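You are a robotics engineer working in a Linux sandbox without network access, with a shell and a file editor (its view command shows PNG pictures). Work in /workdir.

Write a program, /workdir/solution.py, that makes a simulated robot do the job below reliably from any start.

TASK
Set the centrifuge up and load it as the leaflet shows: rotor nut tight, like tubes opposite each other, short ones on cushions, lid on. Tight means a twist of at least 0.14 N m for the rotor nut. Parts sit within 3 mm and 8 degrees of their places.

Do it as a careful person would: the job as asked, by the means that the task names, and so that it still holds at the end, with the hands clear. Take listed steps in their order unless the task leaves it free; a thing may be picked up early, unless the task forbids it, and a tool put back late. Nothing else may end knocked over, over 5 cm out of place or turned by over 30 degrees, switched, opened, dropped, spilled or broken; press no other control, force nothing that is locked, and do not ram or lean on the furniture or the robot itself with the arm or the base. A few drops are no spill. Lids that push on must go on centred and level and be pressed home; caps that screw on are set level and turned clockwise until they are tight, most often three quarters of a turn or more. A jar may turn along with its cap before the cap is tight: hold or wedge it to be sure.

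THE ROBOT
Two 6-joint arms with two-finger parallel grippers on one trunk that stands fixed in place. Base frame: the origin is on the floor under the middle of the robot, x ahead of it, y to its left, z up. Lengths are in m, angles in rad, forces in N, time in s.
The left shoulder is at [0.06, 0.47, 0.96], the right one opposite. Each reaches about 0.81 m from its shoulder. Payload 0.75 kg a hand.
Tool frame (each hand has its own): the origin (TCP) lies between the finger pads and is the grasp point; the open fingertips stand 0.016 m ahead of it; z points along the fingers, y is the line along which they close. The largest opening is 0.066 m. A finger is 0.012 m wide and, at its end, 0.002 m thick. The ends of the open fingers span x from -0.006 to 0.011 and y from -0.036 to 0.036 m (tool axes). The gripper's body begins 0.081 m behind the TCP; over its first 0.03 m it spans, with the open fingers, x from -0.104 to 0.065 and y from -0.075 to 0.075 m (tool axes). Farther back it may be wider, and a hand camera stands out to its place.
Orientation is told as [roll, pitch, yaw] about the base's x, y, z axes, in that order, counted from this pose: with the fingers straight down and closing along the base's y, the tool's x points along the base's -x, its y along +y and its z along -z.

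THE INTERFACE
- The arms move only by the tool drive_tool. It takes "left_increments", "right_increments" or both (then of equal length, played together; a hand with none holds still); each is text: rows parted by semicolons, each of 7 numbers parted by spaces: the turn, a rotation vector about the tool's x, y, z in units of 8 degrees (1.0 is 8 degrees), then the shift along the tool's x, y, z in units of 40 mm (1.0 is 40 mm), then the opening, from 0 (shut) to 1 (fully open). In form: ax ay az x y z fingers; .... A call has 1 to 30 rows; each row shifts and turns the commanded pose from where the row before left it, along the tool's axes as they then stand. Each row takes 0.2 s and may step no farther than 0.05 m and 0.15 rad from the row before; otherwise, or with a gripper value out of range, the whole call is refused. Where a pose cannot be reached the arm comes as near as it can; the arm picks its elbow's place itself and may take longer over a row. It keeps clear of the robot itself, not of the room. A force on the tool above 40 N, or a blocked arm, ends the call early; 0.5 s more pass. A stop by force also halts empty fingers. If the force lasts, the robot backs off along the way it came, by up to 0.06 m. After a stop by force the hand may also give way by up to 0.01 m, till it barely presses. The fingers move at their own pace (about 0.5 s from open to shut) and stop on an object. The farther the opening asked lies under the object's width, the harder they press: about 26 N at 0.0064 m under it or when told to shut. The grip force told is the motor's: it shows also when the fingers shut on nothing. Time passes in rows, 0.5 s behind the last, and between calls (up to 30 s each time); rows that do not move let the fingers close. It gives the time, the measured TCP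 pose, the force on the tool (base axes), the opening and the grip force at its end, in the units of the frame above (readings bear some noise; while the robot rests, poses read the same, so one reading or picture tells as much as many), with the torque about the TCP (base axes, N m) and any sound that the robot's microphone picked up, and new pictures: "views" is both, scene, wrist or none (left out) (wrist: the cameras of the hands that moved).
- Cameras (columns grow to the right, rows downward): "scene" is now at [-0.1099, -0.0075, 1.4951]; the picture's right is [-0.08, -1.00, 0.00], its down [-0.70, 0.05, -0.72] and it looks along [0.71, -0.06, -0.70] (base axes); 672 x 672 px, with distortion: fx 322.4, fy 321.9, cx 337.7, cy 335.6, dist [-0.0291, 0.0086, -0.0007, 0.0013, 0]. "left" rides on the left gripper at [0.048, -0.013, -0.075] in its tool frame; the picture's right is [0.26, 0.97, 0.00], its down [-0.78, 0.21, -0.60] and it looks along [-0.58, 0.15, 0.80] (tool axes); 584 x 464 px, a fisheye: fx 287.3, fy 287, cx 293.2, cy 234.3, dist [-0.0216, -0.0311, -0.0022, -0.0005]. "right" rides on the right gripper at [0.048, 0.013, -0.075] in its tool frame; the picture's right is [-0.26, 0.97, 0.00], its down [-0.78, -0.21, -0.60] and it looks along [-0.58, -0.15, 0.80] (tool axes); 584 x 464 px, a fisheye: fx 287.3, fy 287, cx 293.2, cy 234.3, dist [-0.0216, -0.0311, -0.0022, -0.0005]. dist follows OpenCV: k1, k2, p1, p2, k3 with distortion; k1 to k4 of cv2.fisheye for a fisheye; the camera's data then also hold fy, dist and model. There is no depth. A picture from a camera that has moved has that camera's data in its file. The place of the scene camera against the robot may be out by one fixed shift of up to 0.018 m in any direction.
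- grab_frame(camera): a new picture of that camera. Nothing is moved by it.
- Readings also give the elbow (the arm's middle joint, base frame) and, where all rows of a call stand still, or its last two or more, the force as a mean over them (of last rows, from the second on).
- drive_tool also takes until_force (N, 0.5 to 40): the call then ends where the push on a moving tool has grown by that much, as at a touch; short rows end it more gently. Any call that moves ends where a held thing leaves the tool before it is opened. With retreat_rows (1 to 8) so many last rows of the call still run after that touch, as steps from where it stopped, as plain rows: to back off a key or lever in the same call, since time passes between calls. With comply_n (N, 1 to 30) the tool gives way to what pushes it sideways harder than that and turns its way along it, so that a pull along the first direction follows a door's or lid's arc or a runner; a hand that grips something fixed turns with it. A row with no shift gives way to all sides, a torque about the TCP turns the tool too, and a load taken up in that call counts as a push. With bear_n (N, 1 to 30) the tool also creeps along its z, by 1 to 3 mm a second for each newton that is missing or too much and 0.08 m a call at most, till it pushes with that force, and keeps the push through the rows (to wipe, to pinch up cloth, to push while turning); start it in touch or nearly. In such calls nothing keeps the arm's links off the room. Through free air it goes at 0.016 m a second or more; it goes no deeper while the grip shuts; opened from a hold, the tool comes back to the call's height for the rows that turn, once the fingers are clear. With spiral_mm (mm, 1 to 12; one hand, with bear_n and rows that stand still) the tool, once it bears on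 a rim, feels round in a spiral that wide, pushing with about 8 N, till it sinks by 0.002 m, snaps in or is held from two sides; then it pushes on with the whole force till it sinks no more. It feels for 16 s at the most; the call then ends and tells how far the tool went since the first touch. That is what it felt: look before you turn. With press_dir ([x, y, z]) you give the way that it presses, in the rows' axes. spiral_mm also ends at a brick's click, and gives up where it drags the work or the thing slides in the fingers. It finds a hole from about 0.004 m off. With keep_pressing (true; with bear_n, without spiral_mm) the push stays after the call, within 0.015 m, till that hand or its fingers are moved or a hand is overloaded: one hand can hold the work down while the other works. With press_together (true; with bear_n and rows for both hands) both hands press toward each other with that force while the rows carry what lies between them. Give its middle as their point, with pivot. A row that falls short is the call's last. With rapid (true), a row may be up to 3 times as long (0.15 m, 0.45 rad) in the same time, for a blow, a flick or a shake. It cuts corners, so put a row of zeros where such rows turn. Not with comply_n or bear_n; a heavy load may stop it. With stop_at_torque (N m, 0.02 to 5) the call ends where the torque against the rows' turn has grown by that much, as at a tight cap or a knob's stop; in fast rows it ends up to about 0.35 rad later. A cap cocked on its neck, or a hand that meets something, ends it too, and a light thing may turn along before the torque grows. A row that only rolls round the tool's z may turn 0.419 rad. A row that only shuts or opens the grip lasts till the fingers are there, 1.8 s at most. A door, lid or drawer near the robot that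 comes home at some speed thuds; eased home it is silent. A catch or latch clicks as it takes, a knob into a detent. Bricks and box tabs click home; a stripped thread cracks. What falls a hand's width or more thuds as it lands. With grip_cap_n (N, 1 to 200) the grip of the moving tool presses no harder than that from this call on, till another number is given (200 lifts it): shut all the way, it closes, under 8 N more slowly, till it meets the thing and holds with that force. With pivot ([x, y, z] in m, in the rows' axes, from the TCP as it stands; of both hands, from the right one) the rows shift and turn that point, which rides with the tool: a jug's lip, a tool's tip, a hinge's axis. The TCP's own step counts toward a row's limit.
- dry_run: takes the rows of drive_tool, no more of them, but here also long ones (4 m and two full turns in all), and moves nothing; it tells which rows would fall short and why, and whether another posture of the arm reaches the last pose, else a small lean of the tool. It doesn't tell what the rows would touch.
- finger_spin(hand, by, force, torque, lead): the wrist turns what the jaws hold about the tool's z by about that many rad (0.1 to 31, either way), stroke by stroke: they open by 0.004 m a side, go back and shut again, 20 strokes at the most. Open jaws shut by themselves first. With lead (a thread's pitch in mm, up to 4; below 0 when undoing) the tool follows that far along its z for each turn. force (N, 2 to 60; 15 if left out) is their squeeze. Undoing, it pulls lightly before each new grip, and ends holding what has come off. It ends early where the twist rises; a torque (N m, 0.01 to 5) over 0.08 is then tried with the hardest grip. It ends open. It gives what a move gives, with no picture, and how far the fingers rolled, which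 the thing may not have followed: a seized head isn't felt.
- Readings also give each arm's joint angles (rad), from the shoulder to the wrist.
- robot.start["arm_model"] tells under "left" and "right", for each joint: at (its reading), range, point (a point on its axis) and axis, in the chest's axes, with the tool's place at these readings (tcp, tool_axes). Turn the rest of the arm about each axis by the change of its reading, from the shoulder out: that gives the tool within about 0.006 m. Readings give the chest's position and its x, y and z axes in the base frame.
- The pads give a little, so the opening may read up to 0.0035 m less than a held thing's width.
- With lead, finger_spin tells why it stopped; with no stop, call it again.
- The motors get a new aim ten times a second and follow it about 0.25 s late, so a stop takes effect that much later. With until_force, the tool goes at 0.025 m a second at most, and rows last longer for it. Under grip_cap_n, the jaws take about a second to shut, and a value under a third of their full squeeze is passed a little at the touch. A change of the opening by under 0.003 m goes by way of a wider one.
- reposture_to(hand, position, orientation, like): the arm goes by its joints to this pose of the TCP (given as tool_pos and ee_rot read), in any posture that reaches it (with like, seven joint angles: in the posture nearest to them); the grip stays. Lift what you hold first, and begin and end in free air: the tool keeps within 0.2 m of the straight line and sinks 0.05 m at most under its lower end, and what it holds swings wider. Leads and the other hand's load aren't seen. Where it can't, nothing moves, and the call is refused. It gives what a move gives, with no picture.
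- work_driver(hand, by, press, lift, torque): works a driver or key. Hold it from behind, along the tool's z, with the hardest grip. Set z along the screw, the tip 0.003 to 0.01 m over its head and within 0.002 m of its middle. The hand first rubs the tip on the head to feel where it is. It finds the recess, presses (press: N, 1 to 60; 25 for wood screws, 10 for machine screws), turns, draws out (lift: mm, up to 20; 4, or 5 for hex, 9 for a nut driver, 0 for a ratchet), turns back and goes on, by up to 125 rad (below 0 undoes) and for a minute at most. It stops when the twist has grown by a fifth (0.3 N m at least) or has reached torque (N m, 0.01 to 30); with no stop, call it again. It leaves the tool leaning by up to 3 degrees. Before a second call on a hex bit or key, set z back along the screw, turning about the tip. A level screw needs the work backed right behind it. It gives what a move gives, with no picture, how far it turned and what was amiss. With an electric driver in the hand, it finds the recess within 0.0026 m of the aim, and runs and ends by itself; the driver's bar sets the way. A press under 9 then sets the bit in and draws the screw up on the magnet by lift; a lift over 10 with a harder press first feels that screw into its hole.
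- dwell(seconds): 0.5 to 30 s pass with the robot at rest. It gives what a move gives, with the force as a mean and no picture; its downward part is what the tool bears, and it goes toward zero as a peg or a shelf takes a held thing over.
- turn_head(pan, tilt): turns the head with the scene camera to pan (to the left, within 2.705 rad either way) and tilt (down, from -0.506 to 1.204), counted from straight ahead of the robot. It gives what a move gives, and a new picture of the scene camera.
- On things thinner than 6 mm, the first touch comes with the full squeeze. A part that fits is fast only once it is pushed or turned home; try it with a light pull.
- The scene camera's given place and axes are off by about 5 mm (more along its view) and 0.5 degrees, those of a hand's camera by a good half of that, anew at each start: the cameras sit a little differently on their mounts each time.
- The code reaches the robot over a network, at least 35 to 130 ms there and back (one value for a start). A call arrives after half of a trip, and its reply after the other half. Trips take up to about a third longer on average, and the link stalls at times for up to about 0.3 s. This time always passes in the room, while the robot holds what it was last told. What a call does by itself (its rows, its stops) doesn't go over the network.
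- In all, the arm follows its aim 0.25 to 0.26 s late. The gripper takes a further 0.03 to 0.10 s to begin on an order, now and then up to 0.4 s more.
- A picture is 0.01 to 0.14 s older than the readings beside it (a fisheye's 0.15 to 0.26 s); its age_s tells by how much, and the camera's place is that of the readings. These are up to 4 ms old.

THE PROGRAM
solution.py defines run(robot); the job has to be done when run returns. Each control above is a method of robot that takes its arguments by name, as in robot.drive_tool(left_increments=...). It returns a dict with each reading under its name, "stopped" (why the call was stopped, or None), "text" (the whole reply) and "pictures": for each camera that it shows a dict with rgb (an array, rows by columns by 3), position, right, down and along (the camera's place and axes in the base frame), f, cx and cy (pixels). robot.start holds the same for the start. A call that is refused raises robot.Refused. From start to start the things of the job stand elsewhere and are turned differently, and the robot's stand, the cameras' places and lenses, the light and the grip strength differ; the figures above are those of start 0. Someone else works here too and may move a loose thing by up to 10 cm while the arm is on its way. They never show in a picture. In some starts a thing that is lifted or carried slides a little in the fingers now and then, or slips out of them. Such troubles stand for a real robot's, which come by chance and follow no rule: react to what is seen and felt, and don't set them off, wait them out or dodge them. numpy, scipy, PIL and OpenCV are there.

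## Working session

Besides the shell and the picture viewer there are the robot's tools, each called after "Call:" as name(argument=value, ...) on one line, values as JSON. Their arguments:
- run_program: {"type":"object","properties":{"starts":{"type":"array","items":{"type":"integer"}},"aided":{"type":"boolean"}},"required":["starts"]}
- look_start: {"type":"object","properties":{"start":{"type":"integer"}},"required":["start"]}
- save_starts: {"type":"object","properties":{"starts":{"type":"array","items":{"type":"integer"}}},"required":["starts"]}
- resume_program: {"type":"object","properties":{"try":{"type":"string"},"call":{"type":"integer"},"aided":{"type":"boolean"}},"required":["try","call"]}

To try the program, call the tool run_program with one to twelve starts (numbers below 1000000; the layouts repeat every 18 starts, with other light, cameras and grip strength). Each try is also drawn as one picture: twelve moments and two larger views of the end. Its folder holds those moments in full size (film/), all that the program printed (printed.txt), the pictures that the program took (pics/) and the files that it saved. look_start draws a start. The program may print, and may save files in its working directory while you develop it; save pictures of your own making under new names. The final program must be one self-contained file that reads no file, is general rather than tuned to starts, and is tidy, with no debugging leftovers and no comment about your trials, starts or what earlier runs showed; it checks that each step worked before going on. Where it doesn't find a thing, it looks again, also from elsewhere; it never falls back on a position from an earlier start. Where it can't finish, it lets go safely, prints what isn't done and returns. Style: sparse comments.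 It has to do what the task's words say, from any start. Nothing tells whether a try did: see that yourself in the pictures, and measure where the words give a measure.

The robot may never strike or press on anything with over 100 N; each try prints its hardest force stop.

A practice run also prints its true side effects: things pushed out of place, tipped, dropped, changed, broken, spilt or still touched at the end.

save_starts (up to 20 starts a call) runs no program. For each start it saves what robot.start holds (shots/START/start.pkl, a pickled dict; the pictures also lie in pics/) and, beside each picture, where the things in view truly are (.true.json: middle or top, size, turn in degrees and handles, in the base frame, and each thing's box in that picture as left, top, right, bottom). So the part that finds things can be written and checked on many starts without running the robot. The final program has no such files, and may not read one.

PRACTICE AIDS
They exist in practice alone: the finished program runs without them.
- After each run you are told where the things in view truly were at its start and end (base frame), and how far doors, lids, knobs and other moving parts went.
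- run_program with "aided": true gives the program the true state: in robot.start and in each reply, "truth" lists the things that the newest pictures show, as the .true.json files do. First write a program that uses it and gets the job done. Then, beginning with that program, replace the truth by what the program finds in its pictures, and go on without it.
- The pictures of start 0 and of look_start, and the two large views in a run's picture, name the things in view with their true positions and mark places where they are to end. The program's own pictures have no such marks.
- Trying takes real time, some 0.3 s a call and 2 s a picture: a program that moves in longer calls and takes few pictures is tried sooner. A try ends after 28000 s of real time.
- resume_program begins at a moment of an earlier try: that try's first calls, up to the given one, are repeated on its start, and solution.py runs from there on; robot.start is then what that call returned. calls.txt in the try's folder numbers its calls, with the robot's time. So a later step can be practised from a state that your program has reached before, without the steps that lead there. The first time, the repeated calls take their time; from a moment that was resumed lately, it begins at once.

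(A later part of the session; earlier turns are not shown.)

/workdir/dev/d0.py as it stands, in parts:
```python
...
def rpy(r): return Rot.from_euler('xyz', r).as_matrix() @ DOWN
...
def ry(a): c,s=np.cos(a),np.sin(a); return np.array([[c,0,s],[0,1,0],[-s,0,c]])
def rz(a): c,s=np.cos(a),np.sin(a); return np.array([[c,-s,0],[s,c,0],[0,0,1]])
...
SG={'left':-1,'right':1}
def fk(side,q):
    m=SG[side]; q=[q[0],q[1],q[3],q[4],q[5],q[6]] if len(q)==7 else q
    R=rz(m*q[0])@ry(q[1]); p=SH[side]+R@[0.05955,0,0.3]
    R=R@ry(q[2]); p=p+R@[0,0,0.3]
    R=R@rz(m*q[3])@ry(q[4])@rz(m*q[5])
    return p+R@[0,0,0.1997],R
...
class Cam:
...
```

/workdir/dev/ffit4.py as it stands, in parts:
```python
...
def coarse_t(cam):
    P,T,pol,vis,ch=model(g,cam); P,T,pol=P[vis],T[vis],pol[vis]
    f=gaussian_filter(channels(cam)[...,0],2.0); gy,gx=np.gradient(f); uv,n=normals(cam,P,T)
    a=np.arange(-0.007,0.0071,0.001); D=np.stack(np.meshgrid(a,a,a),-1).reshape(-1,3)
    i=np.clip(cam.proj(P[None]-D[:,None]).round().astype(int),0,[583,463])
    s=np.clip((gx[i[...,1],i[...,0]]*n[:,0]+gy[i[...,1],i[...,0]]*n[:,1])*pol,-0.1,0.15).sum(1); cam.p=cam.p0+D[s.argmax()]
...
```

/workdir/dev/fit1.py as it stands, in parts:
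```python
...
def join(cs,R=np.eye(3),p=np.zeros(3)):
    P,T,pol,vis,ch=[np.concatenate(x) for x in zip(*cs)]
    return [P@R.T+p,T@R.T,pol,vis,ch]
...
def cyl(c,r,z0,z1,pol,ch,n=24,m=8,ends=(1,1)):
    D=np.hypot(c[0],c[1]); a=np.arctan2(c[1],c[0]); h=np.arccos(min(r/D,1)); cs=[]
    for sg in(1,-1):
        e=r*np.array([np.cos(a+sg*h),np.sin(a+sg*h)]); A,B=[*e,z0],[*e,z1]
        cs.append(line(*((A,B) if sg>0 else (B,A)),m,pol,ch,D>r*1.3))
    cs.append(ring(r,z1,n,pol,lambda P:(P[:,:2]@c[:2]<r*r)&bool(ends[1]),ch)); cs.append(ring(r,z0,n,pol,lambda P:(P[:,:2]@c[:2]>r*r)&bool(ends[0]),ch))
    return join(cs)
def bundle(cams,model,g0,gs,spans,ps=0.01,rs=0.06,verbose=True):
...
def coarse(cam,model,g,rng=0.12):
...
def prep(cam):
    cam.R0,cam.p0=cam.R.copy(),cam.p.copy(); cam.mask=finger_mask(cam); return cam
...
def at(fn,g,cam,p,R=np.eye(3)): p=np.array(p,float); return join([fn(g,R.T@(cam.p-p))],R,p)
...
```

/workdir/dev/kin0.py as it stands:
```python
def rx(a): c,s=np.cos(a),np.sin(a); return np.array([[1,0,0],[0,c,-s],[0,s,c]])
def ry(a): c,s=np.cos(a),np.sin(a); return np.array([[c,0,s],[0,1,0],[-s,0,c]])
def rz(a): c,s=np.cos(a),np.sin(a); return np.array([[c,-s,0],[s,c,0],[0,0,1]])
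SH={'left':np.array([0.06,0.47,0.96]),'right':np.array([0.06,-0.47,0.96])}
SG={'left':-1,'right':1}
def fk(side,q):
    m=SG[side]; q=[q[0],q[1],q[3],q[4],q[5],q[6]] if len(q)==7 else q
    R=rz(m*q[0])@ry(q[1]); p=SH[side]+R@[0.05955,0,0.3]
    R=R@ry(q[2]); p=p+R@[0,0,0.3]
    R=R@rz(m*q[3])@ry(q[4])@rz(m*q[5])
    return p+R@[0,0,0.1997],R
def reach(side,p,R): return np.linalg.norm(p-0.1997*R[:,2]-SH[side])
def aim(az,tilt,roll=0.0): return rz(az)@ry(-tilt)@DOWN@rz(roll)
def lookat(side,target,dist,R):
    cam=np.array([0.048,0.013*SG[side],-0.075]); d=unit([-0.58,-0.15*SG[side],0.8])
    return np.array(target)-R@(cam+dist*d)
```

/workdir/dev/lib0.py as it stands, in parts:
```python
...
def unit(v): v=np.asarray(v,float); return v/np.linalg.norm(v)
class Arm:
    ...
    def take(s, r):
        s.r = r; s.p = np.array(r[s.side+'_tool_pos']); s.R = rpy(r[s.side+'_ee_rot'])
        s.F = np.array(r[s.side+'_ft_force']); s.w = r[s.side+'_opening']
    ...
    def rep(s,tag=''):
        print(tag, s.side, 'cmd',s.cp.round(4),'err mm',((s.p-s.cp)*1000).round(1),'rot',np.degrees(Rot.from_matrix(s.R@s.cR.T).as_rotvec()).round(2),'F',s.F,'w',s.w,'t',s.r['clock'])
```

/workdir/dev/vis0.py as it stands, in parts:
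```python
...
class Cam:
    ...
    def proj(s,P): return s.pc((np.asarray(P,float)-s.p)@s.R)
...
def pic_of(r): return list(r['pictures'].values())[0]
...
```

View /workdir/v/b.png

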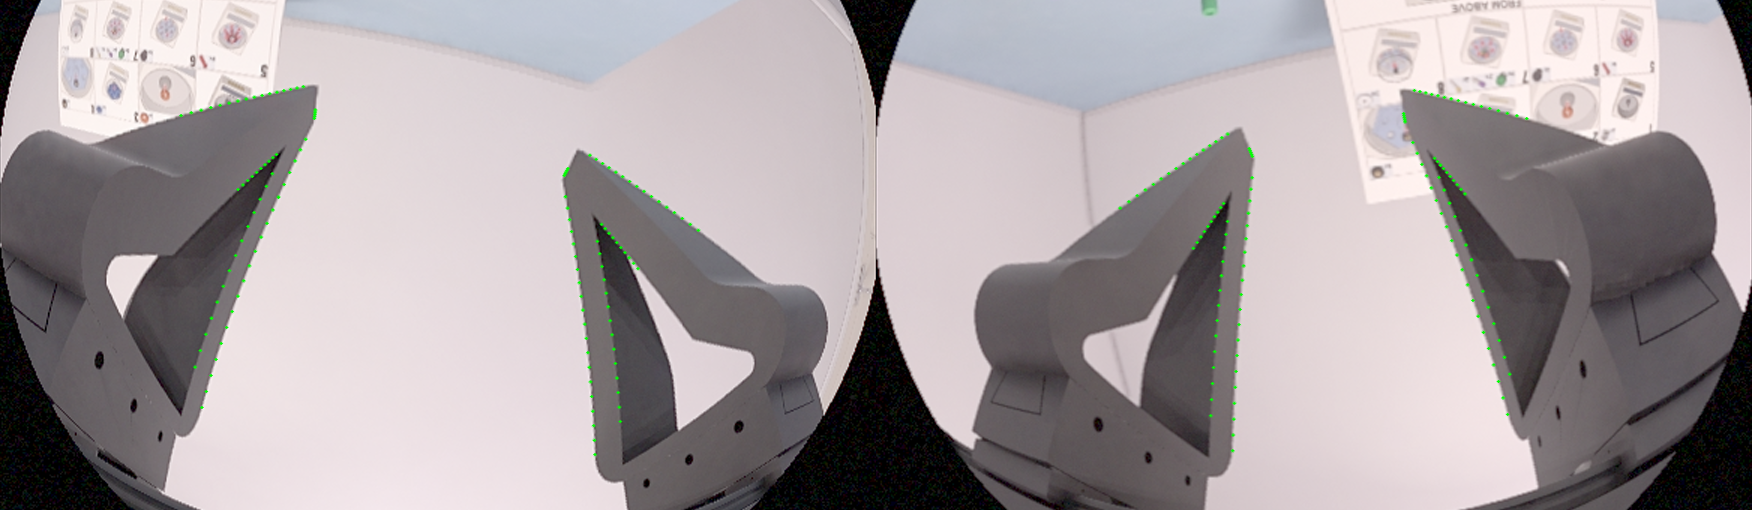

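```bash
cd /workdir/dev; cat > kfit.py <<'E'
from fit1 import *
import ffit4, rfit, itertools, json, sys
FG=pickle.load(open('/tmp/fing4.pkl','rb'))[0]; ffit4.g=FG
HULLS=[np.array([[-1,-0.6,16],[8.5,-0.6,16],[8.5,1.5,16],[-1,1.5,16],[-27,6.4,-55],[-27,27,-55],[19,24,-36],[19,5,-36],[0,28,-55]])/1000,
       np.array([[x,y,z] for x,z in ((18,-38),(25,-42),(28,-48),(27,-57),(22,-80),(-20,-80),(-22,-55)) for y in (5,28)])/1000]
def fmask(c,w):
    m=np.zeros(c.rgb.shape[:2],np.uint8); t=np.linspace(0,1,8)[:,None]
    for H in HULLS:
        for sg in (1,-1):
            P=(H+[0,w/2,0])*[1,sg,1]
            for a,b,d in itertools.combinations(P,3):
                E=np.vstack([a+t*(b-a),b+t*(d-b),d+t*(a-d)]); cv2.fillPoly(m,[c.proj(E).round().astype(np.int32)],1)
    return cv2.dilate(m,np.ones((5,5)))>0
def toolcam(pic,r,side):
    c=Cam(pic); R=rpy(r[side+'_ee_rot']); p=np.array(r[side+'_tool_pos'])
    c.p=R.T@(c.p-p); c.R=R.T@c.R; c.w=0.066; c.side=side; return prep(c)
GC=pickle.load(open('/tmp/cent2.pkl','rb'))[0]; GR=pickle.load(open('/tmp/rot.pkl','rb'))[0]
if __name__=='__main__':
  s=int(sys.argv[1])
  log=pickle.load(open(f'/workdir/runs/005_start{s}/log.pkl','rb')); truth=json.load(open(f'/workdir/shots/{s}/pics/000_scene.true.json'))['things']
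  T=lambda n:[t for t in truth if n in t['name']]
  mount={}; masks={}
  for t,g,r,side,*_ in log:
    if t=='fing%s1.0'%side:
        c=toolcam(pic_of(g),r,side); ffit4.coarse_t(c); bundle([c],ffit4.model,FG,{},[6,4,3,2,2],ps=0.0025,rs=0.005,verbose=False); mount[side]=(c.p.copy(),c.R.copy(),c.p0,c.R0); masks[side]=fmask(c,0.066)
        if side=='left': im=c.rgb.copy(); im[masks[side]]//=2; im[masks[side],1]+=50; cv2.imwrite('/workdir/v/a.png',im[...,::-1])
  cams=[]
  for t,g,r,side,cp,cR in log:
    if t.startswith('cal'):
        c=Cam(pic_of(g)); c.fm=masks[side]; prep(c); c.side=side; c.r=r; c.cmd=(cp,cR); cams.append(c)
  def cap(ch): return lambda g,c: cyl(c,g['capr'],0.083-g['caph'],0.083,-1,ch,m=4)
  ce,ro=T('centrifuge')[0],T('rotor')[0]
  def model(g,cam):
    Rb=rz(np.radians(ce['yaw']+90)+g['yaw']); pb=np.array([*ce['centre'][:2],0.74])+Rb@[g['off'],0,0]
    cs=[at(centri,g,cam,pb,Rb),at(rfit.rotor,g,cam,[ro['centre'][0]+g['rx'],ro['centre'][1]+g['ry'],0.744],rz(np.radians(ro['yaw'])+g['ryaw']))]
    cs+=[at(sleeve,g,cam,[*t['centre'][:2],t['foot_top_z'][0]]) for t in T('sleeve')]
    cs+=[at(cap(3+('purple' in t['name'])),g,cam,[*t['centre'][:2],0.744]) for t in T('yellow')+T('purple')]
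    o=join(cs); o[3]&=np.linalg.norm(o[0]-cam.p,axis=1)<0.45; return o
  g={**GC,**GR}; g.update(rx=0,ry=0,ryaw=0,yaw=0,off=0.024,capr=0.008,caph=0.018,sr=0.0087,sR=0.011)
  for c in cams: coarse(c,model,g,0.13)
  g,X=bundle(cams,model,g,{},[12,10,8,6,5,4,3],verbose=False)
  gs={k:0.002 for k in g}; gs.update(b=0.02,yaw=0.01,ryaw=0.01,rx=0.0004,ry=0.0004,sh=0)
  gs['sh']=1e-7
  g,X=bundle(cams,model,g,gs,[4,3,2,2,2])
  pickle.dump((g,mount,[(c.side,c.r,c.p,c.R,c.p0,c.R0,c.cmd,int(c.obs[1].sum())) for c in cams]),open(f'/tmp/kin{s}.pkl','wb'))
  print(np.c_[np.degrees(X[:,:3]),X[:,3:]*1000].round(1)[::4].tolist())
E
export OMP_NUM_THREADS=1; (python3 kfit.py 3 > /tmp/o3; python3 kfit.py 2 > /tmp/o2) & python3 kfit.py 7 > /tmp/o7; wait; cat /tmp/o3 /tmp/o2 /tmp/o7
```

```text
med [0.24, 0.29, 0.25, 0.22, 0.23, 0.28, 0.22, 0.22, 0.37, 0.22, 0.31, 0.14, 0.21, 0.28, 0.2, 0.23, 0.16, 0.29, 0.28, 0.22, 0.4, 0.38, 0.39, 0.16, 0.22, 0.22, 0.26, 0.11, 0.14, 0.21, 0.2, 0.21, 0.22, 0.16, 0.23, 0.16] [384, 411, 402, 362, 408, 399, 415, 413, 452, 249, 325, 245, 229, 307, 242, 248, 220, 261, 128, 105, 103, 127, 128, 321, 346, 308, 391, 238, 236, 402, 288, 358, 281, 219, 398, 390]
{'r1': 102.17, 'r2': 94.91, 'z2': 101.12, 'z3': 38.49, 'r4': 23.36, 'z4': 48.86, 'x0': -155.22, 'x1': -116.04, 'ly': 103.5, 'sr': 8.66, 'sR': 11.8, 'sh': 8.0, 'caph': 15.85, 'yaw': -0.18, 'off': 22.25, 'lz': -1.26, 'b': 521.85, 'hr': 51.55, 'hz': 39.09, 's1': 19.57, 'th': 13.94, 'rh': 10.21, 'R': 18.53, 'H': 42.85, 'hx': 5.9, 'rx': -0.84, 'ry': 0.13, 'ryaw': -1.86, 'capr': 7.65}
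[[-0.1, -2.6, -1.4, -9.0, -5.8, -0.8], [-0.6, -3.0, -1.4, -10.0, -4.6, -0.3], [-0.4, -2.4, -1.9, -3.9, -0.3, 2.4], [-1.3, -2.7, -0.4, -9.9, -4.0, 1.5], [-0.8, -3.0, -1.1, -9.8, -6.2, 2.8], [-0.9, 0.1, 1.2, -1.2, -4.6, 5.4], [-0.9, -0.2, 1.4, -0.6, -6.5, 8.4], [-1.2, -0.4, 1.6, -1.7, -5.4, 6.4], [-1.7, -0.1, 1.1, 1.6, -0.2, 9.6]]
med [0.23, 0.23, 0.22, 0.22, 0.22, 0.23, 0.21, 0.27, 0.22, 0.17, 0.2, 0.14, 0.29, 0.26, 0.16, 0.16, 0.12, 0.16, 0.29, 0.22, 0.28, 0.24, 0.21, 0.29, 0.21, 0.12, 0.12, 0.09, 0.14, 0.11, 0.15, 0.12, 0.2, 0.21, 0.15, 0.14, 0.21, 0.19] [398, 401, 375, 390, 403, 382, 361, 365, 384, 375, 253, 444, 292, 259, 305, 477, 277, 532, 260, 459, 170, 120, 153, 189, 116, 261, 270, 208, 216, 160, 232, 285, 269, 413, 214, 247, 224, 319]
{'r1': 101.82, 'r2': 94.34, 'z2': 101.32, 'z3': 39.12, 'r4': 23.12, 'z4': 49.68, 'x0': -153.89, 'x1': -115.07, 'ly': 102.3, 'sr': 8.65, 'sR': 11.73, 'sh': 8.0, 'caph': 15.66, 'yaw': -4.97, 'off': 20.83, 'lz': -1.12, 'b': 515.7, 'hr': 51.69, 'hz': 37.51, 's1': 19.58, 'th': 13.94, 'rh': 10.23, 'R': 18.52, 'H': 41.14, 'hx': 5.88, 'rx': 0.12, 'ry': -0.36, 'ryaw': 3.99, 'capr': 7.79}
[[-2.1, 0.4, 3.2, -0.6, 1.4, 7.4], [-2.2, 0.2, 3.1, -1.9, 2.7, 4.1], [-2.0, 0.5, 3.3, -0.7, 1.4, 8.1], [-1.3, 2.4, 2.8, 3.1, -0.1, 11.3], [-1.7, 1.7, 1.9, 1.5, 2.8, 8.8], [2.6, -3.5, 1.0, -9.7, -1.3, 2.6], [1.2, -1.2, -0.3, -0.9, 4.8, 5.1], [1.8, -1.2, -2.3, -13.7, 5.9, 7.1], [2.7, -1.2, -0.7, -6.4, 7.0, 7.4], [2.4, -1.1, -1.1, -6.7, 6.2, 6.7]]
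med [0.2, 0.22, 0.21, 0.19, 0.21, 0.21, 0.23, 0.22, 0.22, 0.34, 0.15, 0.2, 0.22, 0.12, 0.2, 0.11, 0.22, 0.23, 0.12, 0.19, 0.3, 0.4, 0.36, 0.26, 0.37, 0.26, 0.16, 0.19, 0.14, 0.14, 0.18, 0.13, 0.19, 0.12, 0.2, 0.18, 0.15, 0.23] [373, 384, 406, 331, 384, 383, 386, 359, 325, 383, 237, 303, 318, 191, 471, 250, 296, 380, 234, 236, 145, 151, 101, 130, 142, 318, 241, 267, 230, 228, 266, 170, 346, 246, 254, 370, 302, 300]
{'r1': 101.37, 'r2': 93.76, 'z2': 101.57, 'z3': 39.87, 'r4': 22.86, 'z4': 50.36, 'x0': -152.88, 'x1': -114.65, 'ly': 101.18, 'sr': 8.57, 'sR': 11.77, 'sh': 8.0, 'caph': 15.41, 'yaw': -8.34, 'off': 21.78, 'lz': -0.34, 'b': 514.61, 'hr': 51.82, 'hz': 37.52, 's1': 19.59, 'th': 14.05, 'rh': 10.23, 'R': 18.66, 'H': 41.04, 'hx': 5.83, 'rx': -0.07, 'ry': -0.12, 'ryaw': 1.31, 'capr': 7.62}
[[-0.0, 0.4, 1.2, 0.5, -4.9, 2.2], [0.1, 0.4, 1.0, 3.5, -3.7, 1.6], [0.5, 0.5, 0.9, 6.3, -0.9, 0.6], [-0.0, 0.6, 1.3, -0.9, -6.0, 6.0], [-0.2, 0.5, 1.3, 0.7, -5.2, 5.8], [1.9, -0.2, 0.8, -1.4, -7.3, 1.0], [2.9, -2.1, 0.9, -0.3, -1.4, -7.6], [1.6, 0.2, -0.1, 2.8, 2.8, 2.9], [1.8, 0.7, 0.2, 2.0, 0.7, 2.2], [1.9, 0.7, 0.1, 2.0, 1.2, 2.4]]
```

View /workdir/v/a.png

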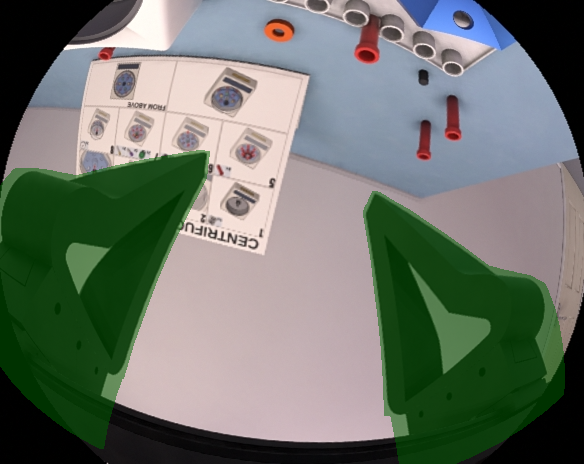

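```bash
cd /workdir/dev; cat > kfit2.py <<'E'
from d0 import *
def ik(side,p,R,q0):
    def res(q): a,B=fk(side,q); return np.r_[a-p,Rot.from_matrix(B@R.T).as_rotvec()*0.2]
    return least_squares(res,q0).x
def load(s):
    g,mount,D=pickle.load(open(f'/tmp/kin{s}.pkl','rb')); out={'left':[],'right':[]}
    for side,r,p,R,p0,R0,cmd,n in D:
        pm,Rm=mount[side][:2]; Rt=R@Rm.T; pt=p-Rt@pm
        q=np.delete(r[side+'_joint angles'],2); pr,Rr=np.array(r[side+'_tool_pos']),rpy(r[side+'_ee_rot'])
        qr=ik(side,pr,Rr,q); qt=ik(side,pt,Rt,q); qc=ik(side,*cmd,q)
        out[side].append((qr,qt,qc,pr,Rr,pt,Rt,n))
    return out
if __name__=='__main__':
  np.set_printoptions(linewidth=200,suppress=True)
  for s,side in ((2,'left'),(2,'right'),(3,'right')):
    print(s,side); last=None
    for qr,qt,qc,pr,Rr,pt,Rt,n in load(s)[side]:
        print(np.degrees(qr).round(0),np.degrees(qt-qr).round(1),np.degrees(qr-qc).round(1),''.join('+' if v>0 else '-' for v in (qr-last if last is not None else qr)),((pt-pr)*1000).round(0),n); last=qr
E
python3 kfit2.py
```

```text
2 left
[ 17.   7. 114.   2.  73.   3.] [-1.3 -0.5  0.4  2.7 -0.2  0.5] [-0.1 -0.8  0.7  0.2  0.4 -0.4] ++++++ [-1. -2.  2.] 398
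[ 21.  16. 103.   9.  69.  72.] [-1.1 -0.7  0.7  2.5 -0.6  0.6] [ 0.  -0.5  0.5  0.3  0.3 -0.2] ++-+-+ [-0. -1.  2.] 401
[ 15.   2. 120.   6.  66.   7.] [-1.4 -0.5  0.3  2.8 -0.1  0.3] [ 0.1  1.  -0.3  0.6  0.2 -0.3] --+--- [-0. -1.  2.] 375
[ 27.   4. 119.  -7.  68.  18.] [-1.2 -0.6  0.4  2.6 -0.3  0.6] [-0.1 -0.6  0.3  0.4 -0.2 -0.2] ++--++ [-3. -1.  0.] 390
[ 14.  11. 111. -11.  69. -57.] [-1.3 -0.5  0.4  2.8 -0.2  0.3] [ 0.2 -0.5  0.4  0.7 -0.1 -0.2] -+--+- [-3. -1. -0.] 403
[ 17.   5. 117.   4.  69.  10.] [-1.2 -0.5  0.4  2.6 -0.2  0.7] [-0.2  0.9 -0.2  0.5  0.3 -0.8] +-++++ [-1. -2.  2.] 382
[ 18.   5. 118.  -1.  68.  -3.] [-1.4 -0.5  0.3  2.8 -0.1  0.2] [-0.1 -0.8 -0.   0.8  0.2 -0.1] +++--- [-1. -1.  1.] 361
[ 14.  10. 111.  -2.  75. -21.] [-1.4 -0.4  0.3  2.9 -0.1  0.2] [ 0.1 -0.6  0.5  0.5 -0.3 -0.4] -+--+- [-2. -2.  1.] 365
[ 27.   7. 118.   2.  58.  56.] [-1.2 -0.6  0.6  2.5 -0.4  0.6] [-0.   1.3 -0.5  0.5  0.5 -0.3] +-++-+ [-1.  0.  1.] 384
[52. 42. 57.  1. 82. 48.] [-1.2 -1.5  1.8  2.7 -1.   0.4] [-0.  -0.8  1.   0.1 -0.3  0.4] ++--+- [-0.  3.  5.] 375
[ 64.  42.  62. -19.  67. 110.] [-1.1 -1.2  1.2  2.4 -0.1  0.1] [ 0.1  0.3 -0.2  0.1  0.6 -0.1] +-+--+ [1. 6. 3.] 253
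[51. 43. 54.  3. 88. 38.] [-1.1 -1.2  1.4  2.6 -0.8  0.5] [ 0.3 -0.  -0.3 -0.3  0.4  0.3] -+-++- [-0.  2.  5.] 444
[ 43.  42.  57.   5.  93. -20.] [-0.8  0.7 -2.2  2.9  2.   1.8] [ 0.2  2.  -0.1 -0.1 -0.4  0.4] --+++- [-0. -3.  7.] 292
[ 47.  37.  66.  -4.  83. -23.] [-0.9  0.7 -2.4  2.9  2.4  1.3] [ 0.   2.1 -0.5  0.   0.4  0.4] +-+--- [-1. -3.  6.] 259
[50. 36. 71.  0. 74. 17.] [-1.1 -1.1  0.9  2.8 -0.5  0.6] [ 0.1  2.1 -0.8 -0.   0.7 -0.1] +-++-+ [-1.  1.  5.] 305
[ 49.  53.  37.   5. 100.  35.] [-1.1 -1.6  2.1  2.7 -1.1  0.4] [ 0.3  0.1 -0.4 -0.3  0.2  0. ] -+-+++ [-0.  2.  5.] 477
[ 47.  53.  42.  -6. 100. -33.] [-0.8 -0.7  0.4  2.7  0.2  0.8] [ 0.2  2.7 -1.2  0.2  0.7  0.2] --+-+- [-2. -0.  5.] 277
[ 53.  50.  41.  -5. 104.  12.] [-1.  -1.   0.9  2.6 -0.4  0.6] [ 0.1  2.7 -0.8 -0.3  0.5  0. ] +--+++ [-0.  1.  4.] 532
[ 42.  44.  55.  -2.  90. -48.] [-0.8  1.  -2.7  3.1  2.5  1.6] [ 0.1  2.1 -0.4 -0.   0.3  0.4] --++-- [-1. -4.  5.] 260
[49. 44. 50. -1. 97.  6.] [-0.9 -0.5  0.1  2.6  0.2  0.8] [-0.1  0.5 -0.3 -0.4  0.3 -0.3] ++-+++ [-1. -0.  4.] 459
2 right
[37. 21. 92. -5. 55. 53.] [ 0.6 -2.9  4.8 -0.5 -5.9  0.1] [-0.4 -1.1  0.7  0.5  0.5 -0.6] +++-++ [-6.  1.  2.] 170
[31. 32. 76.  1. 72. 22.] [-0.  -0.6  0.4  0.8 -0.9 -0.4] [-0.  -0.7  0.5  0.5 -0.2 -0.3] -+-++- [1. 3. 4.] 120
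[ 27.  31.  77.  -1.  75. -18.] [ 0.5 -0.8  0.6 -0.1 -1.1  1. ] [ 0.2  1.5 -0.1  0.7 -0.6  0.1] --+-+- [-0.  4.  3.] 153
[ 24.  45.  51.  -4.  95. -50.] [ 0.2 -1.6  2.6  0.4 -2.8  0.7] [ 0.  -0.4  0.2  0.9 -0.  -0.1] -+--+- [-1.  3.  0.] 189
[30. 32. 75. -1. 78.  7.] [ 0.3 -0.7  0.6  0.1 -1.3  0.5] [-0.2  1.9 -0.6  0.7  0.3 -0.4] +-++-+ [0. 4. 2.] 116
[61. 37. 66. -3. 64. 38.] [ 0.9 -0.9  0.7 -0.7 -2.1  1.6] [-0.  -0.5 -0.1  0.1  0.6 -0.4] ++---+ [-4.  8.  6.] 261
[55. 50. 41.  2. 86. 11.] [ 0.9 -1.7  2.4 -0.2 -3.1  1.5] [ 0.2 -0.3 -0.4 -0.1  0.2  0.1] -+-++- [-5.  8.  5.] 270
[62. 44. 58. -6. 70. 40.] [ 0.9 -1.   0.8 -0.6 -2.   1.5] [-0.3  1.7  0.1  0.2 -0.2 -0.5] +-+--+ [-4.  8.  6.] 208
[ 47.  51.  40.   2.  83. -60.] [ 1.4 -2.9  4.7 -0.3 -3.9  3.5] [ 0.2 -0.1 -0.6  0.2  0.6  0.4] -+-++- [-10.   8.   5.] 216
[ 48.  37.  72.   4.  60. -35.] [ 1.1 -1.1  1.  -0.1 -2.2  1.4] [-0.3  1.8 -0.2  0.4  0.2 -0.7] +-++-+ [-5.  9.  6.] 160
[ 53.  50.  40.   0.  89. -15.] [ 1.  -1.3  1.7 -0.3 -2.5  1.4] [-0.2 -0.9  1.   0.2 -0.7 -0.5] ++--++ [-5.  9.  5.] 232
[58. 49. 44.  1. 85. 24.] [ 0.8 -1.6  2.3 -0.2 -3.1  1.4] [-0.2  1.8 -0.3  0.1  0.3 -0.4] +-++-+ [-4.  7.  5.] 285
[59. 37. 69. -4. 64. 17.] [ 0.8 -1.   0.8 -0.2 -2.3  1.8] [-0.1  1.6 -0.2  0.2  0.3  0.3] +-+--- [-4.  9.  6.] 269
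[ 67.  44.  56. -13.  66.  68.] [ 0.9 -0.3 -0.4 -0.8 -0.9  1.1] [-0.1 -0.9  1.   0.  -0.5 -0.3] ++--++ [-5.  8.  7.] 413
[53. 41. 63.  6. 69.  5.] [ 0.9 -1.3  1.5 -0.1 -2.7  1.5] [ 0.1  1.6  0.2  0.  -0.   0.2] --+++- [-4.  8.  6.] 214
[56. 34. 77.  6. 52. 25.] [ 1.  -0.9  0.6 -0.7 -2.2  1.6] [-0.2  1.7 -0.5  0.2  0.5 -0. ] +-+--+ [-3.  8.  7.] 247
[52. 36. 68.  6. 66. -6.] [ 0.9 -1.3  1.5  0.  -2.7  1.6] [ 0.  -0.9  0.6  0.3 -0.4  0.1] -+--+- [-4.  8.  6.] 224
[60. 39. 63. -4. 68. 27.] [ 0.8 -1.1  1.2 -0.3 -2.5  1.6] [-0.1 -0.6  0.2 -0.1  0.1 -0.3] ++--++ [-4.  8.  6.] 319
3 right
[16. 26. 85. -1. 67. 61.] [ 0.4  0.4 -1.3 -1.1  1.7 -0.4] [-0.  -0.4  0.5  0.1 -0.  -0.2] +++-++ [ 1. -0.  3.] 128
[ 8. 26. 84.  1. 77. -4.] [-0.4  1.1 -2.3 -0.1  2.7 -2.1] [ 0.1 -0.1  0.4 -0.  -0.3  0.1] -+-++- [ 2. -3.  3.] 105
[  7.  26.  80.  -1.  85. -18.] [ 0.3 -0.1 -0.2 -0.8  0.5 -0.6] [ 0.1  0.3  0.2  0.1 -0.2  0.1] ----+- [-1. -1.  2.] 103
[11. 41. 61.  3. 92. 39.] [ 0.3 -0.3 -0.2 -0.9  0.4 -0.3] [-0.2 -0.3 -0.  -0.2 -0.  -0.5] ++-+++ [-0. -1.  4.] 127
[13. 39. 67.  3. 82. 66.] [ 0.5  0.3 -0.8 -1.5  0.9  0.1] [-0.2  1.9 -0.4  0.2  0.3 -0.3] +-+--+ [ 1. -0.  1.] 128
[ 42.  30.  76.  -2.  85. -11.] [ 0.4  0.3 -1.5 -1.   1.9 -0.4] [-0.1  1.3  0.5 -0.3 -0.7  0.2] +-+-+- [0. 0. 5.] 321
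[45. 28. 83. -0. 74. 18.] [ 0.1 -0.4 -0.4 -0.8  1.  -1. ] [-0.1  1.6 -0.3 -0.5  0.2  0. ] +-++-+ [ 1. -2.  5.] 346
[ 57.  32.  76. -13.  64. 103.] [ 0.3  0.1 -1.2 -1.2  2.1 -1. ] [ 0.1 -0.1  0.  -0.6  0.2  0.3] ++---+ [ 1. -1.  5.] 308
[ 41.  40.  62.  -6.  92. -38.] [ 0.7  0.3 -1.5 -1.2  2.1 -0.1] [ 0.3 -0.7  0.8 -0.3 -0.6  0.7] -+-++- [-1.  1.  6.] 391
[48. 21. 93. -1. 64. 33.] [ 0.2 -0.2 -0.8 -1.1  1.5 -0.7] [-0.   1.5 -0.  -0.5  0.1  0.2] +-++-+ [ 1. -1.  5.] 238
[ 44.  10. 114.   7.  41.  16.] [ 0.3 -0.3 -0.8 -1.1  1.6 -0.5] [ 0.4  1.2 -0.1 -1.3 -0.   1. ] --++-- [-0. -0.  5.] 236
[ 53.  16. 100.  -5.  51.  58.] [ 0.4  0.1 -1.3 -1.3  2.2 -0.5] [-0.  -0.3  0.2 -1.  -0.1  0.5] ++--++ [ 1. -0.  5.] 402
[ 39.  28.  81.   1.  76. -22.] [ 0.6  0.4 -1.7 -1.   2.4 -0. ] [ 0.3 -0.3 -0.1 -0.5 -0.1  0.7] -+-++- [-0.  1.  6.] 288
[ 42.  31.  74.  -6.  84. -25.] [ 0.5  0.6 -2.1 -1.   2.5 -0.4] [-0.  -0.4  0.4 -0.5 -0.1  0.3] ++--+- [0. 1. 6.] 358
[ 35.  39.  59.  -1.  97. -48.] [ 0.8  0.4 -1.7 -1.3  2.2 -0.1] [ 0.2 -0.5  0.1 -0.4 -0.3  0.3] -+-++- [-2.  2.  6.] 281
[ 38.  14. 106.  -2.  53. -30.] [ 0.3 -0.2 -0.9 -0.8  1.8 -0.5] [ 0.   1.3  0.  -0.6 -0.1  0.2] +-+--+ [-0. -0.  5.] 219
[ 44.  33.  74.  -9.  82. -21.] [ 0.5  0.6 -2.  -1.1  2.5 -0.5] [-0.1 -0.3  0.1 -0.5 -0.1  0. ] ++--++ [0. 1. 6.] 398
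[44. 39. 55.  8. 96. 46.] [ 0.2  0.5 -1.7 -1.   2.  -0.4] [ 0.3  0.  -0.3 -0.8  0.3  0.3] ++-+++ [ 1. -2.  5.] 390
```

```bash
cd /workdir/dev; cat > kfit3.py <<'E'
from kfit2 import *
np.set_printoptions(linewidth=200,suppress=True)
def grav(side,q):
    a=np.sin(q[1]+0.196); b=np.sin(q[1]+q[2]); p,R=fk(side,q); m=SG[side]
    Rf=rz(m*q[0])@ry(q[1]+q[2]); ax4=m*Rf[:,2]; ax5=(Rf@rz(m*q[3]))[:,1]; mom=np.cross(R[:,2],[0,0,-1]); ax2=Rf[:,1]
    return np.array([0,0.55*a+0.35*b+0.1*mom@ax2,0.75*b+0.25*mom@ax2,mom@ax4,mom@ax5,0])
def pred(side,q,x):
    p,R=fk(side,q+x[:6]+x[6:12]*grav(side,q)); return p+R@x[12:15]+x[18:21],R@Rot.from_rotvec(x[15:18]).as_matrix()
for name,sig in (('off',[.05]*6+[1e-6]*15),('off+grav',[.05]*6+[.03]*6+[1e-6]*9),('off+tool',[.05]*6+[1e-6]*6+[.01]*3+[.03]*3+[1e-6]*3),('all',[.05]*6+[.03]*6+[.01]*3+[.03]*3+[.005]*3)):
  print(name); sig=np.array(sig)
  for s in (2,3,7):
    D=load(s)
    for side in D:
        d=[x for x in D[side] if x[-1]>195]
        def res(x,raw=False):
            o=[]
            for qr,qt,qc,pr,Rr,pt,Rt,n in d:
                p,R=pred(side,qr,x); o.append(np.r_[(p-pt)*1000,np.degrees(Rot.from_matrix(R@Rt.T).as_rotvec())])
            o=np.array(o)
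            return o if raw else np.r_[(o/[1,1,1,.3,.3,.3]).ravel(),x/sig]
        x=least_squares(res,np.zeros(21),x_scale=0.01).x
        print(s,side[0],res(x,1).std(0).round(2),np.degrees(x[:6]).round(1),np.degrees(x[7:11]).round(1),(x[12:15]*1000).round(1),np.degrees(x[15:18]).round(1),(x[18:]*1000).round(1))
E
python3 kfit3.py
```

```text
off
2 l [0.68 1.9  1.02 0.29 0.35 0.29] [-1.  -0.6  0.3  2.7  0.   0.7] [-0. -0. -0.  0.] [-0.  0.  0.] [ 0. -0. -0.] [ 0.  0. -0.]
2 r [2.25 0.71 0.49 0.35 0.19 0.45] [ 0.9 -1.   0.9 -0.4 -2.1  1.7] [ 0.  0. -0. -0.] [-0.  0.  0.] [-0. -0.  0.] [-0. -0. -0.]
3 l [0.68 1.13 0.66 0.25 0.24 0.28] [ 1.3 -1.   1.2 -1.7 -2.4  0.3] [-0. -0.  0. -0.] [-0. -0.  0.] [-0. -0. -0.] [-0. -0. -0.]
3 r [0.77 1.44 0.49 0.27 0.14 0.18] [ 0.4  0.1 -1.2 -1.1  1.9 -0.4] [0. 0. 0. 0.] [-0. -0. -0.] [-0.  0. -0.] [0. 0. 0.]
7 l [0.96 1.64 1.27 0.26 0.19 0.21] [-0.2 -0.2 -0.5  0.3  1.1  0.9] [-0. -0. -0. -0.] [-0. -0.  0.] [ 0. -0. -0.] [ 0. -0. -0.]
7 r [1.53 0.79 0.56 0.25 0.16 0.12] [-0.2 -0.7 -0.1  1.6 -0.2 -0.7] [ 0.  0. -0. -0.] [-0.  0.  0.] [ 0. -0. -0.] [-0. -0. -0.]
off+grav
2 l [0.6  1.85 0.73 0.29 0.38 0.3 ] [-1.  -0.2 -0.3  2.7  0.1  0.7] [-0.7  0.9 -0.2  0.6] [-0.  0. -0.] [ 0. -0. -0.] [ 0.  0. -0.]
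2 r [2.   0.57 0.23 0.34 0.17 0.44] [ 0.9 -1.9  0.2 -0.4 -2.   1.7] [ 1.1  1.1 -2.4 -1.4] [-0.  0.  0.] [ 0. -0.  0.] [-0. -0. -0.]
3 l [0.64 1.01 0.65 0.27 0.2  0.27] [ 1.3 -1.1  1.1 -1.7 -2.4  0.3] [ 0.1  0.   0.1 -0.7] [-0. -0.  0.] [-0. -0. -0.] [-0.  0. -0.]
3 r [0.81 1.29 0.28 0.26 0.16 0.19] [ 0.4 -0.5 -1.2 -1.1  1.9 -0.4] [ 0.9 -0.1  0.   0.7] [-0. -0. -0.] [-0.  0. -0.] [0. 0. 0.]
7 l [0.95 1.57 0.62 0.28 0.22 0.21] [-0.2  0.5  0.1  0.3  1.3  0.9] [-0.8 -1.3 -0.3  0.8] [-0.  0. -0.] [ 0. -0. -0.] [ 0. -0.  0.]
7 r [1.47 0.69 0.3  0.26 0.12 0.13] [-0.2 -1.4 -0.4  1.6 -0.2 -0.7] [ 0.9  0.5 -0.1 -0.9] [-0.  0.  0.] [ 0. -0. -0.] [-0. -0. -0.]
off+tool
2 l [0.69 1.12 0.69 0.25 0.25 0.31] [-0.7 -0.9  0.2  2.4  0.7  0.8] [-0.  0. -0.  0.] [-2.4  1.3  2.8] [ 0.5 -0.2 -0.3] [-0.  0. -0.]
2 r [1.07 0.7  0.52 0.25 0.15 0.49] [ 0.8 -1.6  1.5 -0.3 -1.6  1.1] [ 0.  0.  0. -0.] [-2.6  2.4  3.1] [-0.1 -0.6  0.4] [-0. -0. -0.]
3 l [0.37 0.81 0.78 0.2  0.2  0.26] [ 1.2 -1.1  0.8 -1.5 -1.7  0.1] [ 0. -0.  0. -0.] [-0.6 -1.   3. ] [-0.2 -0.3 -0. ] [-0.  0.  0.]
3 r [0.42 0.82 0.33 0.25 0.13 0.15] [ 0.4  0.1 -0.6 -1.2  1.4 -0.3] [ 0.  0. -0. -0.] [-1.7  0.3 -2.8] [-0.1 -0.1 -0.1] [0. 0. 0.]
7 l [0.5  1.26 0.77 0.23 0.11 0.22] [-0.1 -0.5 -0.6  0.2  1.7  0.7] [-0. -0. -0.  0.] [-2.7  0.   3.1] [ 0.1 -0.2 -0.3] [ 0. -0. -0.]
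7 r [0.46 0.35 0.7  0.2  0.16 0.12] [-0.2 -1.3  0.2  1.7  0.5 -0.6] [ 0.  0.  0. -0.] [-2.9  1.1  4.4] [ 0.  -0.5 -0.2] [-0. -0.  0.]
all
2 l [0.61 1.13 0.67 0.24 0.25 0.29] [-0.5 -0.8  0.6  2.4  0.4  0.9] [-0.2 -0.  -0.2  0.7] [-2.3  0.8  3.5] [ 0.5 -0.2 -0.3] [1.7 1.5 2.6]
2 r [0.62 0.6  0.3  0.26 0.09 0.48] [ 0.3 -0.5 -0.5 -0.3 -1.6  0.8] [ 0.1  0.7 -0.3 -0.5] [-3.9  1.4  0.7] [-0.1 -0.4  0.3] [-7.6 -1.6  1.3]
3 l [0.31 0.35 0.43 0.17 0.14 0.26] [ 0.6  0.4 -0.1 -1.6 -1.5 -0.3] [-0.2 -1.1  0.1  0. ] [-1.1 -0.3  2.4] [-0.1 -0.3  0.1] [-8.   0.9  3.4]
3 r [0.39 0.78 0.27 0.24 0.13 0.14] [ 0.4 -0.4 -0.1 -1.2  1.  -0.3] [ 0.4  0.2 -0.3 -0.3] [-1.7 -0.1 -1.3] [-0.1 -0.1 -0.1] [1.  1.5 2.6]
7 l [0.39 1.05 0.61 0.2  0.14 0.21] [ 0.4 -0.5  1.1  0.3  1.1  1. ] [-0.3 -1.3 -0.9  0.4] [-2.4 -0.1  3.3] [ 0.2 -0.3 -0.4] [4.5 1.6 3.4]
7 r [0.3  0.36 0.35 0.18 0.1  0.12] [-0.2 -1.8 -0.2  1.7  0.4 -0.6] [ 0.8  0.2  1.1 -0.1] [-3.5  0.9  4.9] [ 0.  -0.4 -0.2] [-1.2 -1.2  1. ]
```

```bash
cd /workdir/dev && cat > e4.py <<'E'
def run(robot):
    L,R=Arm(robot,'left'),Arm(robot,'right')
    log=[]
    def shot(a,tag,cam=None):
        r=robot.grab_frame(camera=cam or a.side); log.append((tag,r,a.r,a.side,a.cp,a.cR))
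    def go(a,p,Rm,tag=None,g=None,hold=2):
        p=np.array(p,float); a.go(p,Rm,g=g,hold=hold)
        if tag: shot(a,tag)
    go(R,[0.3,-0.4,1.05],aim(0,0)); go(L,[0.35,0.10,1.0],aim(0,0))
    Rm=aim(1.57,1.0); go(R,[0.35,-0.04,1.09],Rm); R.rep()
    for k,az in enumerate((0,-1.57,1.57)):
        go(L,[0.35,0.10,1.0],aim(az,0)); shot(L,'hand%d'%k,'right')
    go(L,[0.35,0.10,1.0],aim(0,0),g=0.3); shot(L,'hand3','right')
    go(R,[0.3,-0.4,1.05],aim(0,0)); go(L,[0.45,0.47,0.95],aim(0,0.7))
    # reach limit
    for D in (0.595,0.600,0.602,0.604,0.6055):
        Rm=aim(0,0.7); w=SH['left']+D*np.array([1,0,0]); p=w+0.1997*Rm[:,2]+[0,0,0.0]
        w=SH['left']+D*unit([1,0,0.2]); p=w+0.1997*Rm[:,2]
        rows=L.rows(p,Rm,0.3); t='; '.join(' '.join('%.5f'%v for v in r) for r in rows)
        print(D,robot.dry_run(left_increments=t)['text'][:300])
        go(L,p,Rm); L.rep(); print(reach('left',L.p,L.R),L.r['left_joint angles'],L.r['stopped'])
    go(L,[0.45,0.6,0.9],aim(0,0)); L.rep()
    r=robot.reposture_to(hand='left',position=[0.45,0.6,0.85],orientation=[0,0,0]); L.take(r); L.cp=np.array([0.45,0.6,0.85]); L.rep('repost'); print(r['text'][-300:])
    go(L,[0.45,0.6,0.78],aim(0,0),g=0); L.rep()
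    r=L.go([0.45,0.6,0.735],step=0.005,until_force=4); L.rep('touch'); print(r['text'][:400]); shot(L,'touch')
    L.cp=L.p.copy(); L.go(n=1,hold=2); L.rep('still')
    for k in range(4): L.go(L.cp-[0,0,0.003],n=1,hold=2); L.rep('press'); print(L.r['left_mean force'])
    L.go(L.cp+[0,0,0.08],hold=2); L.rep('up'); L.go(L.cp-[0,0,0.03],hold=2); L.rep('down')
    r=L.go(n=1,hold=20,bear_n=5); L.rep('bear'); print(r['text'][:400])
    L.cp=L.p.copy(); L.go(n=1,hold=2); L.rep('still')
    L.go(L.cp+[0,0,0.08],hold=2); L.rep('up'); L.go(L.cp-[0,0,0.03],hold=2); L.rep('down')
    L.go(L.cp+[0,0,0.1],hold=2)
    go(R,[0.45,-0.25,1.0],aim(0.3,0.8))
    go(R,[0.63,-0.2,0.86],aim(0.2,0.75),'leafA'); go(R,[0.66,-0.22,0.84],aim(0.2,0.8),'leafB'); go(R,[0.66,-0.22,0.95],aim(0.2,0.9),'leafC')
    pickle.dump(log,open('log.pkl','wb'))
E
cat lib0.py kin0.py e4.py > ../solution.py
```

```text
(no output)
```

Call:
run_program(starts=[1])

```text
start 1: the program ran to its end; ended at 76 s after 47 calls; force stops 0; side effects: none; picture: runs/006_start1/film.png
truly, at the start (base frame, m): centrifuge middle [0.425, -0.136, 0.794], turned -87.0 degrees; damper ring middle [0.645, 0.057, 0.745], turned 80.0 degrees; rotor middle [0.44, 0.185, 0.767], turned -90.0 degrees; tube sleeve middle [0.666, 0.324, 0.773], turned -13.0 degrees; yellow-capped tube middle [0.563, -0.355, 0.785], turned -90.0 degrees; tube sleeve middle [0.536, 0.338, 0.773], turned 75.0 degrees; purple-capped tube middle [0.563, -0.475, 0.785], turned -90.0 degrees; tube sleeve middle [0.675, 0.136, 0.773], turned 10.0 degrees; tube cushion middle [0.266, 0.247, 0.75], turned 43.0 degrees; short green-capped tube middle [0.624, -0.498, 0.771], turned -33.0 degrees; tube sleeve middle [0.666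, 0.189, 0.773], turned 98.0 degrees; yellow-capped tube middle [0.563, -0.435, 0.785], turned -90.0 degrees; tube sleeve middle [0.435, 0.08, 0.777], turned 95.0 degrees; purple-capped tube middle [0.563, -0.395, 0.785], turned -90.0 degrees; tube sleeve middle [0.617, -0.035, 0.773], turned -37.0 degrees; tube cushion middle [0.291, 0.057, 0.754], turned 24.0 degrees
truly, at the end (base frame, m): centrifuge middle [0.425, -0.136, 0.794], turned -87.0 degrees; damper ring middle [0.645, 0.057, 0.745], turned 80.0 degrees; rotor middle [0.44, 0.185, 0.767], turned -90.0 degrees; tube sleeve middle [0.666, 0.324, 0.773], turned -13.0 degrees; yellow-capped tube middle [0.563, -0.355, 0.785], turned -90.0 degrees; tube sleeve middle [0.536, 0.338, 0.773], turned 75.0 degrees; purple-capped tube middle [0.563, -0.475, 0.785], turned -90.0 degrees; tube sleeve middle [0.675, 0.136, 0.773], turned 10.0 degrees; tube cushion middle [0.266, 0.247, 0.75], turned 43.0 degrees; short green-capped tube middle [0.624, -0.498, 0.771], turned -33.0 degrees; tube sleeve middle [0.666, 0.189, 0.773], turned 98.0 degrees; yellow-capped tube middle [0.563, -0.435, 0.785], turned -90.0 degrees; tube sleeve middle [0.435, 0.08, 0.777], turned 95.0 degrees; purple-capped tube middle [0.563, -0.395, 0.785], turned -90.0 degrees; tube sleeve middle [0.617, -0.035, 0.773], turned -37.0 degrees; tube cushion middle [0.291, 0.057, 0.754], turned 24.0 degrees
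0, 1.0, 0.0], [0.0, 0.0, 1.0]]
head pan, tilt: [-0.052, 0.911]
 left cmd [0.45 0.6  0.78] err mm [ 0.3 -0.5  0.4] rot [-0.11  0.29 -0.11] F [ 0.9 -0.8  2. ] w 0.0002 t 45.8
touch left cmd [0.45  0.6   0.735] err mm [-1.7 -1.6 -1. ] rot [-0.23  0.4  -0.11] F [ 0.2 -0.2  2.1] w 0.0002 t 48.4
clock: 48.4
left_tool_pos: [0.4483, 0.5984, 0.734]
left_ee_rot: [-0.004, 0.007, -0.002]
left_ft_force: [0.2, -0.2, 2.1]
left_wrist_torque: [-0.06, 0.08, 0.01]
left_opening: 0.0002
left_gripper_force: 25.7
left_joint angles: [-0.319, 0.625, 0.0, 1.843, 0.002, 0.682, -0.323]
left_elbow: [0.2737, 0.5399, 1.1681]
right_tool_pos: [0.3004, -0.3994, 1.0499]
right_ee_rot: [0.005, 0.0, 0.002]
right_ft_forc
still left cmd [0.4483 0.5984 0.734 ] err mm [-0.2  0.  -0.3] rot [-0.23  0.52 -0.11] F [-0.1 -0.2  1.3] w 0.0002 t 49.8
press left cmd [0.4483 0.5984 0.731 ] err mm [-1.2  0.1 -1.4] rot [-0.29  0.57 -0.11] F [-0.1 -0.1  1.4] w 0.0002 t 51.1
[-0.46, -0.46, 1.7]
press left cmd [0.4483 0.5984 0.728 ] err mm [-1.5  0.  -1.5] rot [-0.29  0.69 -0.11] F [-0.6 -0.7  2.3] w 0.0002 t 52.4
[-1.11, -0.09, 1.8]
press left cmd [0.4483 0.5984 0.725 ] err mm [-1.8 -0.2 -1.2] rot [-0.29  0.69 -0.11] F [-1.6 -0.2  1.8] w 0.0002 t 53.6
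[-0.98, -0.88, 1.54]
press left cmd [0.4483 0.5984 0.722 ] err mm [-2.  -0.2 -1.6] rot [-0.29  0.69 -0.11] F [-1.9 -0.2  1.2] w 0.0002 t 54.9
[-1.07, -0.53, 1.79]
up left cmd [0.4483 0.5984 0.802 ] err mm [ -7.3  -1.7 -18. ] rot [-0.91  2.64 -0.09] F [-1.   0.5 -2.9] w 0.0002 t 56.3
down left cmd [0.4483 0.5984 0.772 ] err mm [ 0.   0.7 -0.8] rot [-0.17  0.75 -0.11] F [-0.9 -1.3  1.6] w 0.0002 t 57.5
bear left cmd [0.4483 0.5984 0.772 ] err mm [ -3.1  -0.4 -56.5] rot [-0.4   1.03 -0.11] F [-2.9 -0.8  2.2] w 0.0002 t 62.4
clock: 62.4
left_tool_pos: [0.4452, 0.598, 0.7155]
left_ee_rot: [-0.007, 0.018, -0.002]
left_ft_force: [-2.9, -0.8, 2.2]
left_mean force: [-1.14, -0.47, 1.77]
left_wrist_torque: [-0.03, 0.11, 0.03]
left_opening: 0.0002
left_gripper_force: 25.8
left_joint angles: [-0.321, 0.67, 0.0, 1.843, 0.0, 0.648, -0.325]
left_elbow: [0.2827, 0.5448, 1.1608]
right_tool_pos: [0.2999, -0.3996, 1.0496]
right_ee_ro
still left cmd [0.4452 0.598  0.7155] err mm [ 0.2  0.1 -0.3] rot [-0.4   1.03 -0.11] F [-3.6 -1.1  2. ] w 0.0002 t 63.6
up left cmd [0.4452 0.598  0.7955] err mm [ -3.7  -0.9 -16.5] rot [-0.91  2.58 -0.09] F [-1.1  0.2 -3. ] w 0.0002 t 65.0
down left cmd [0.4452 0.598  0.7655] err mm [4.3 1.8 1.6] rot [-0.23  0.52 -0.11] F [0.2 0.3 2.4] w 0.0002 t 66.3
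```

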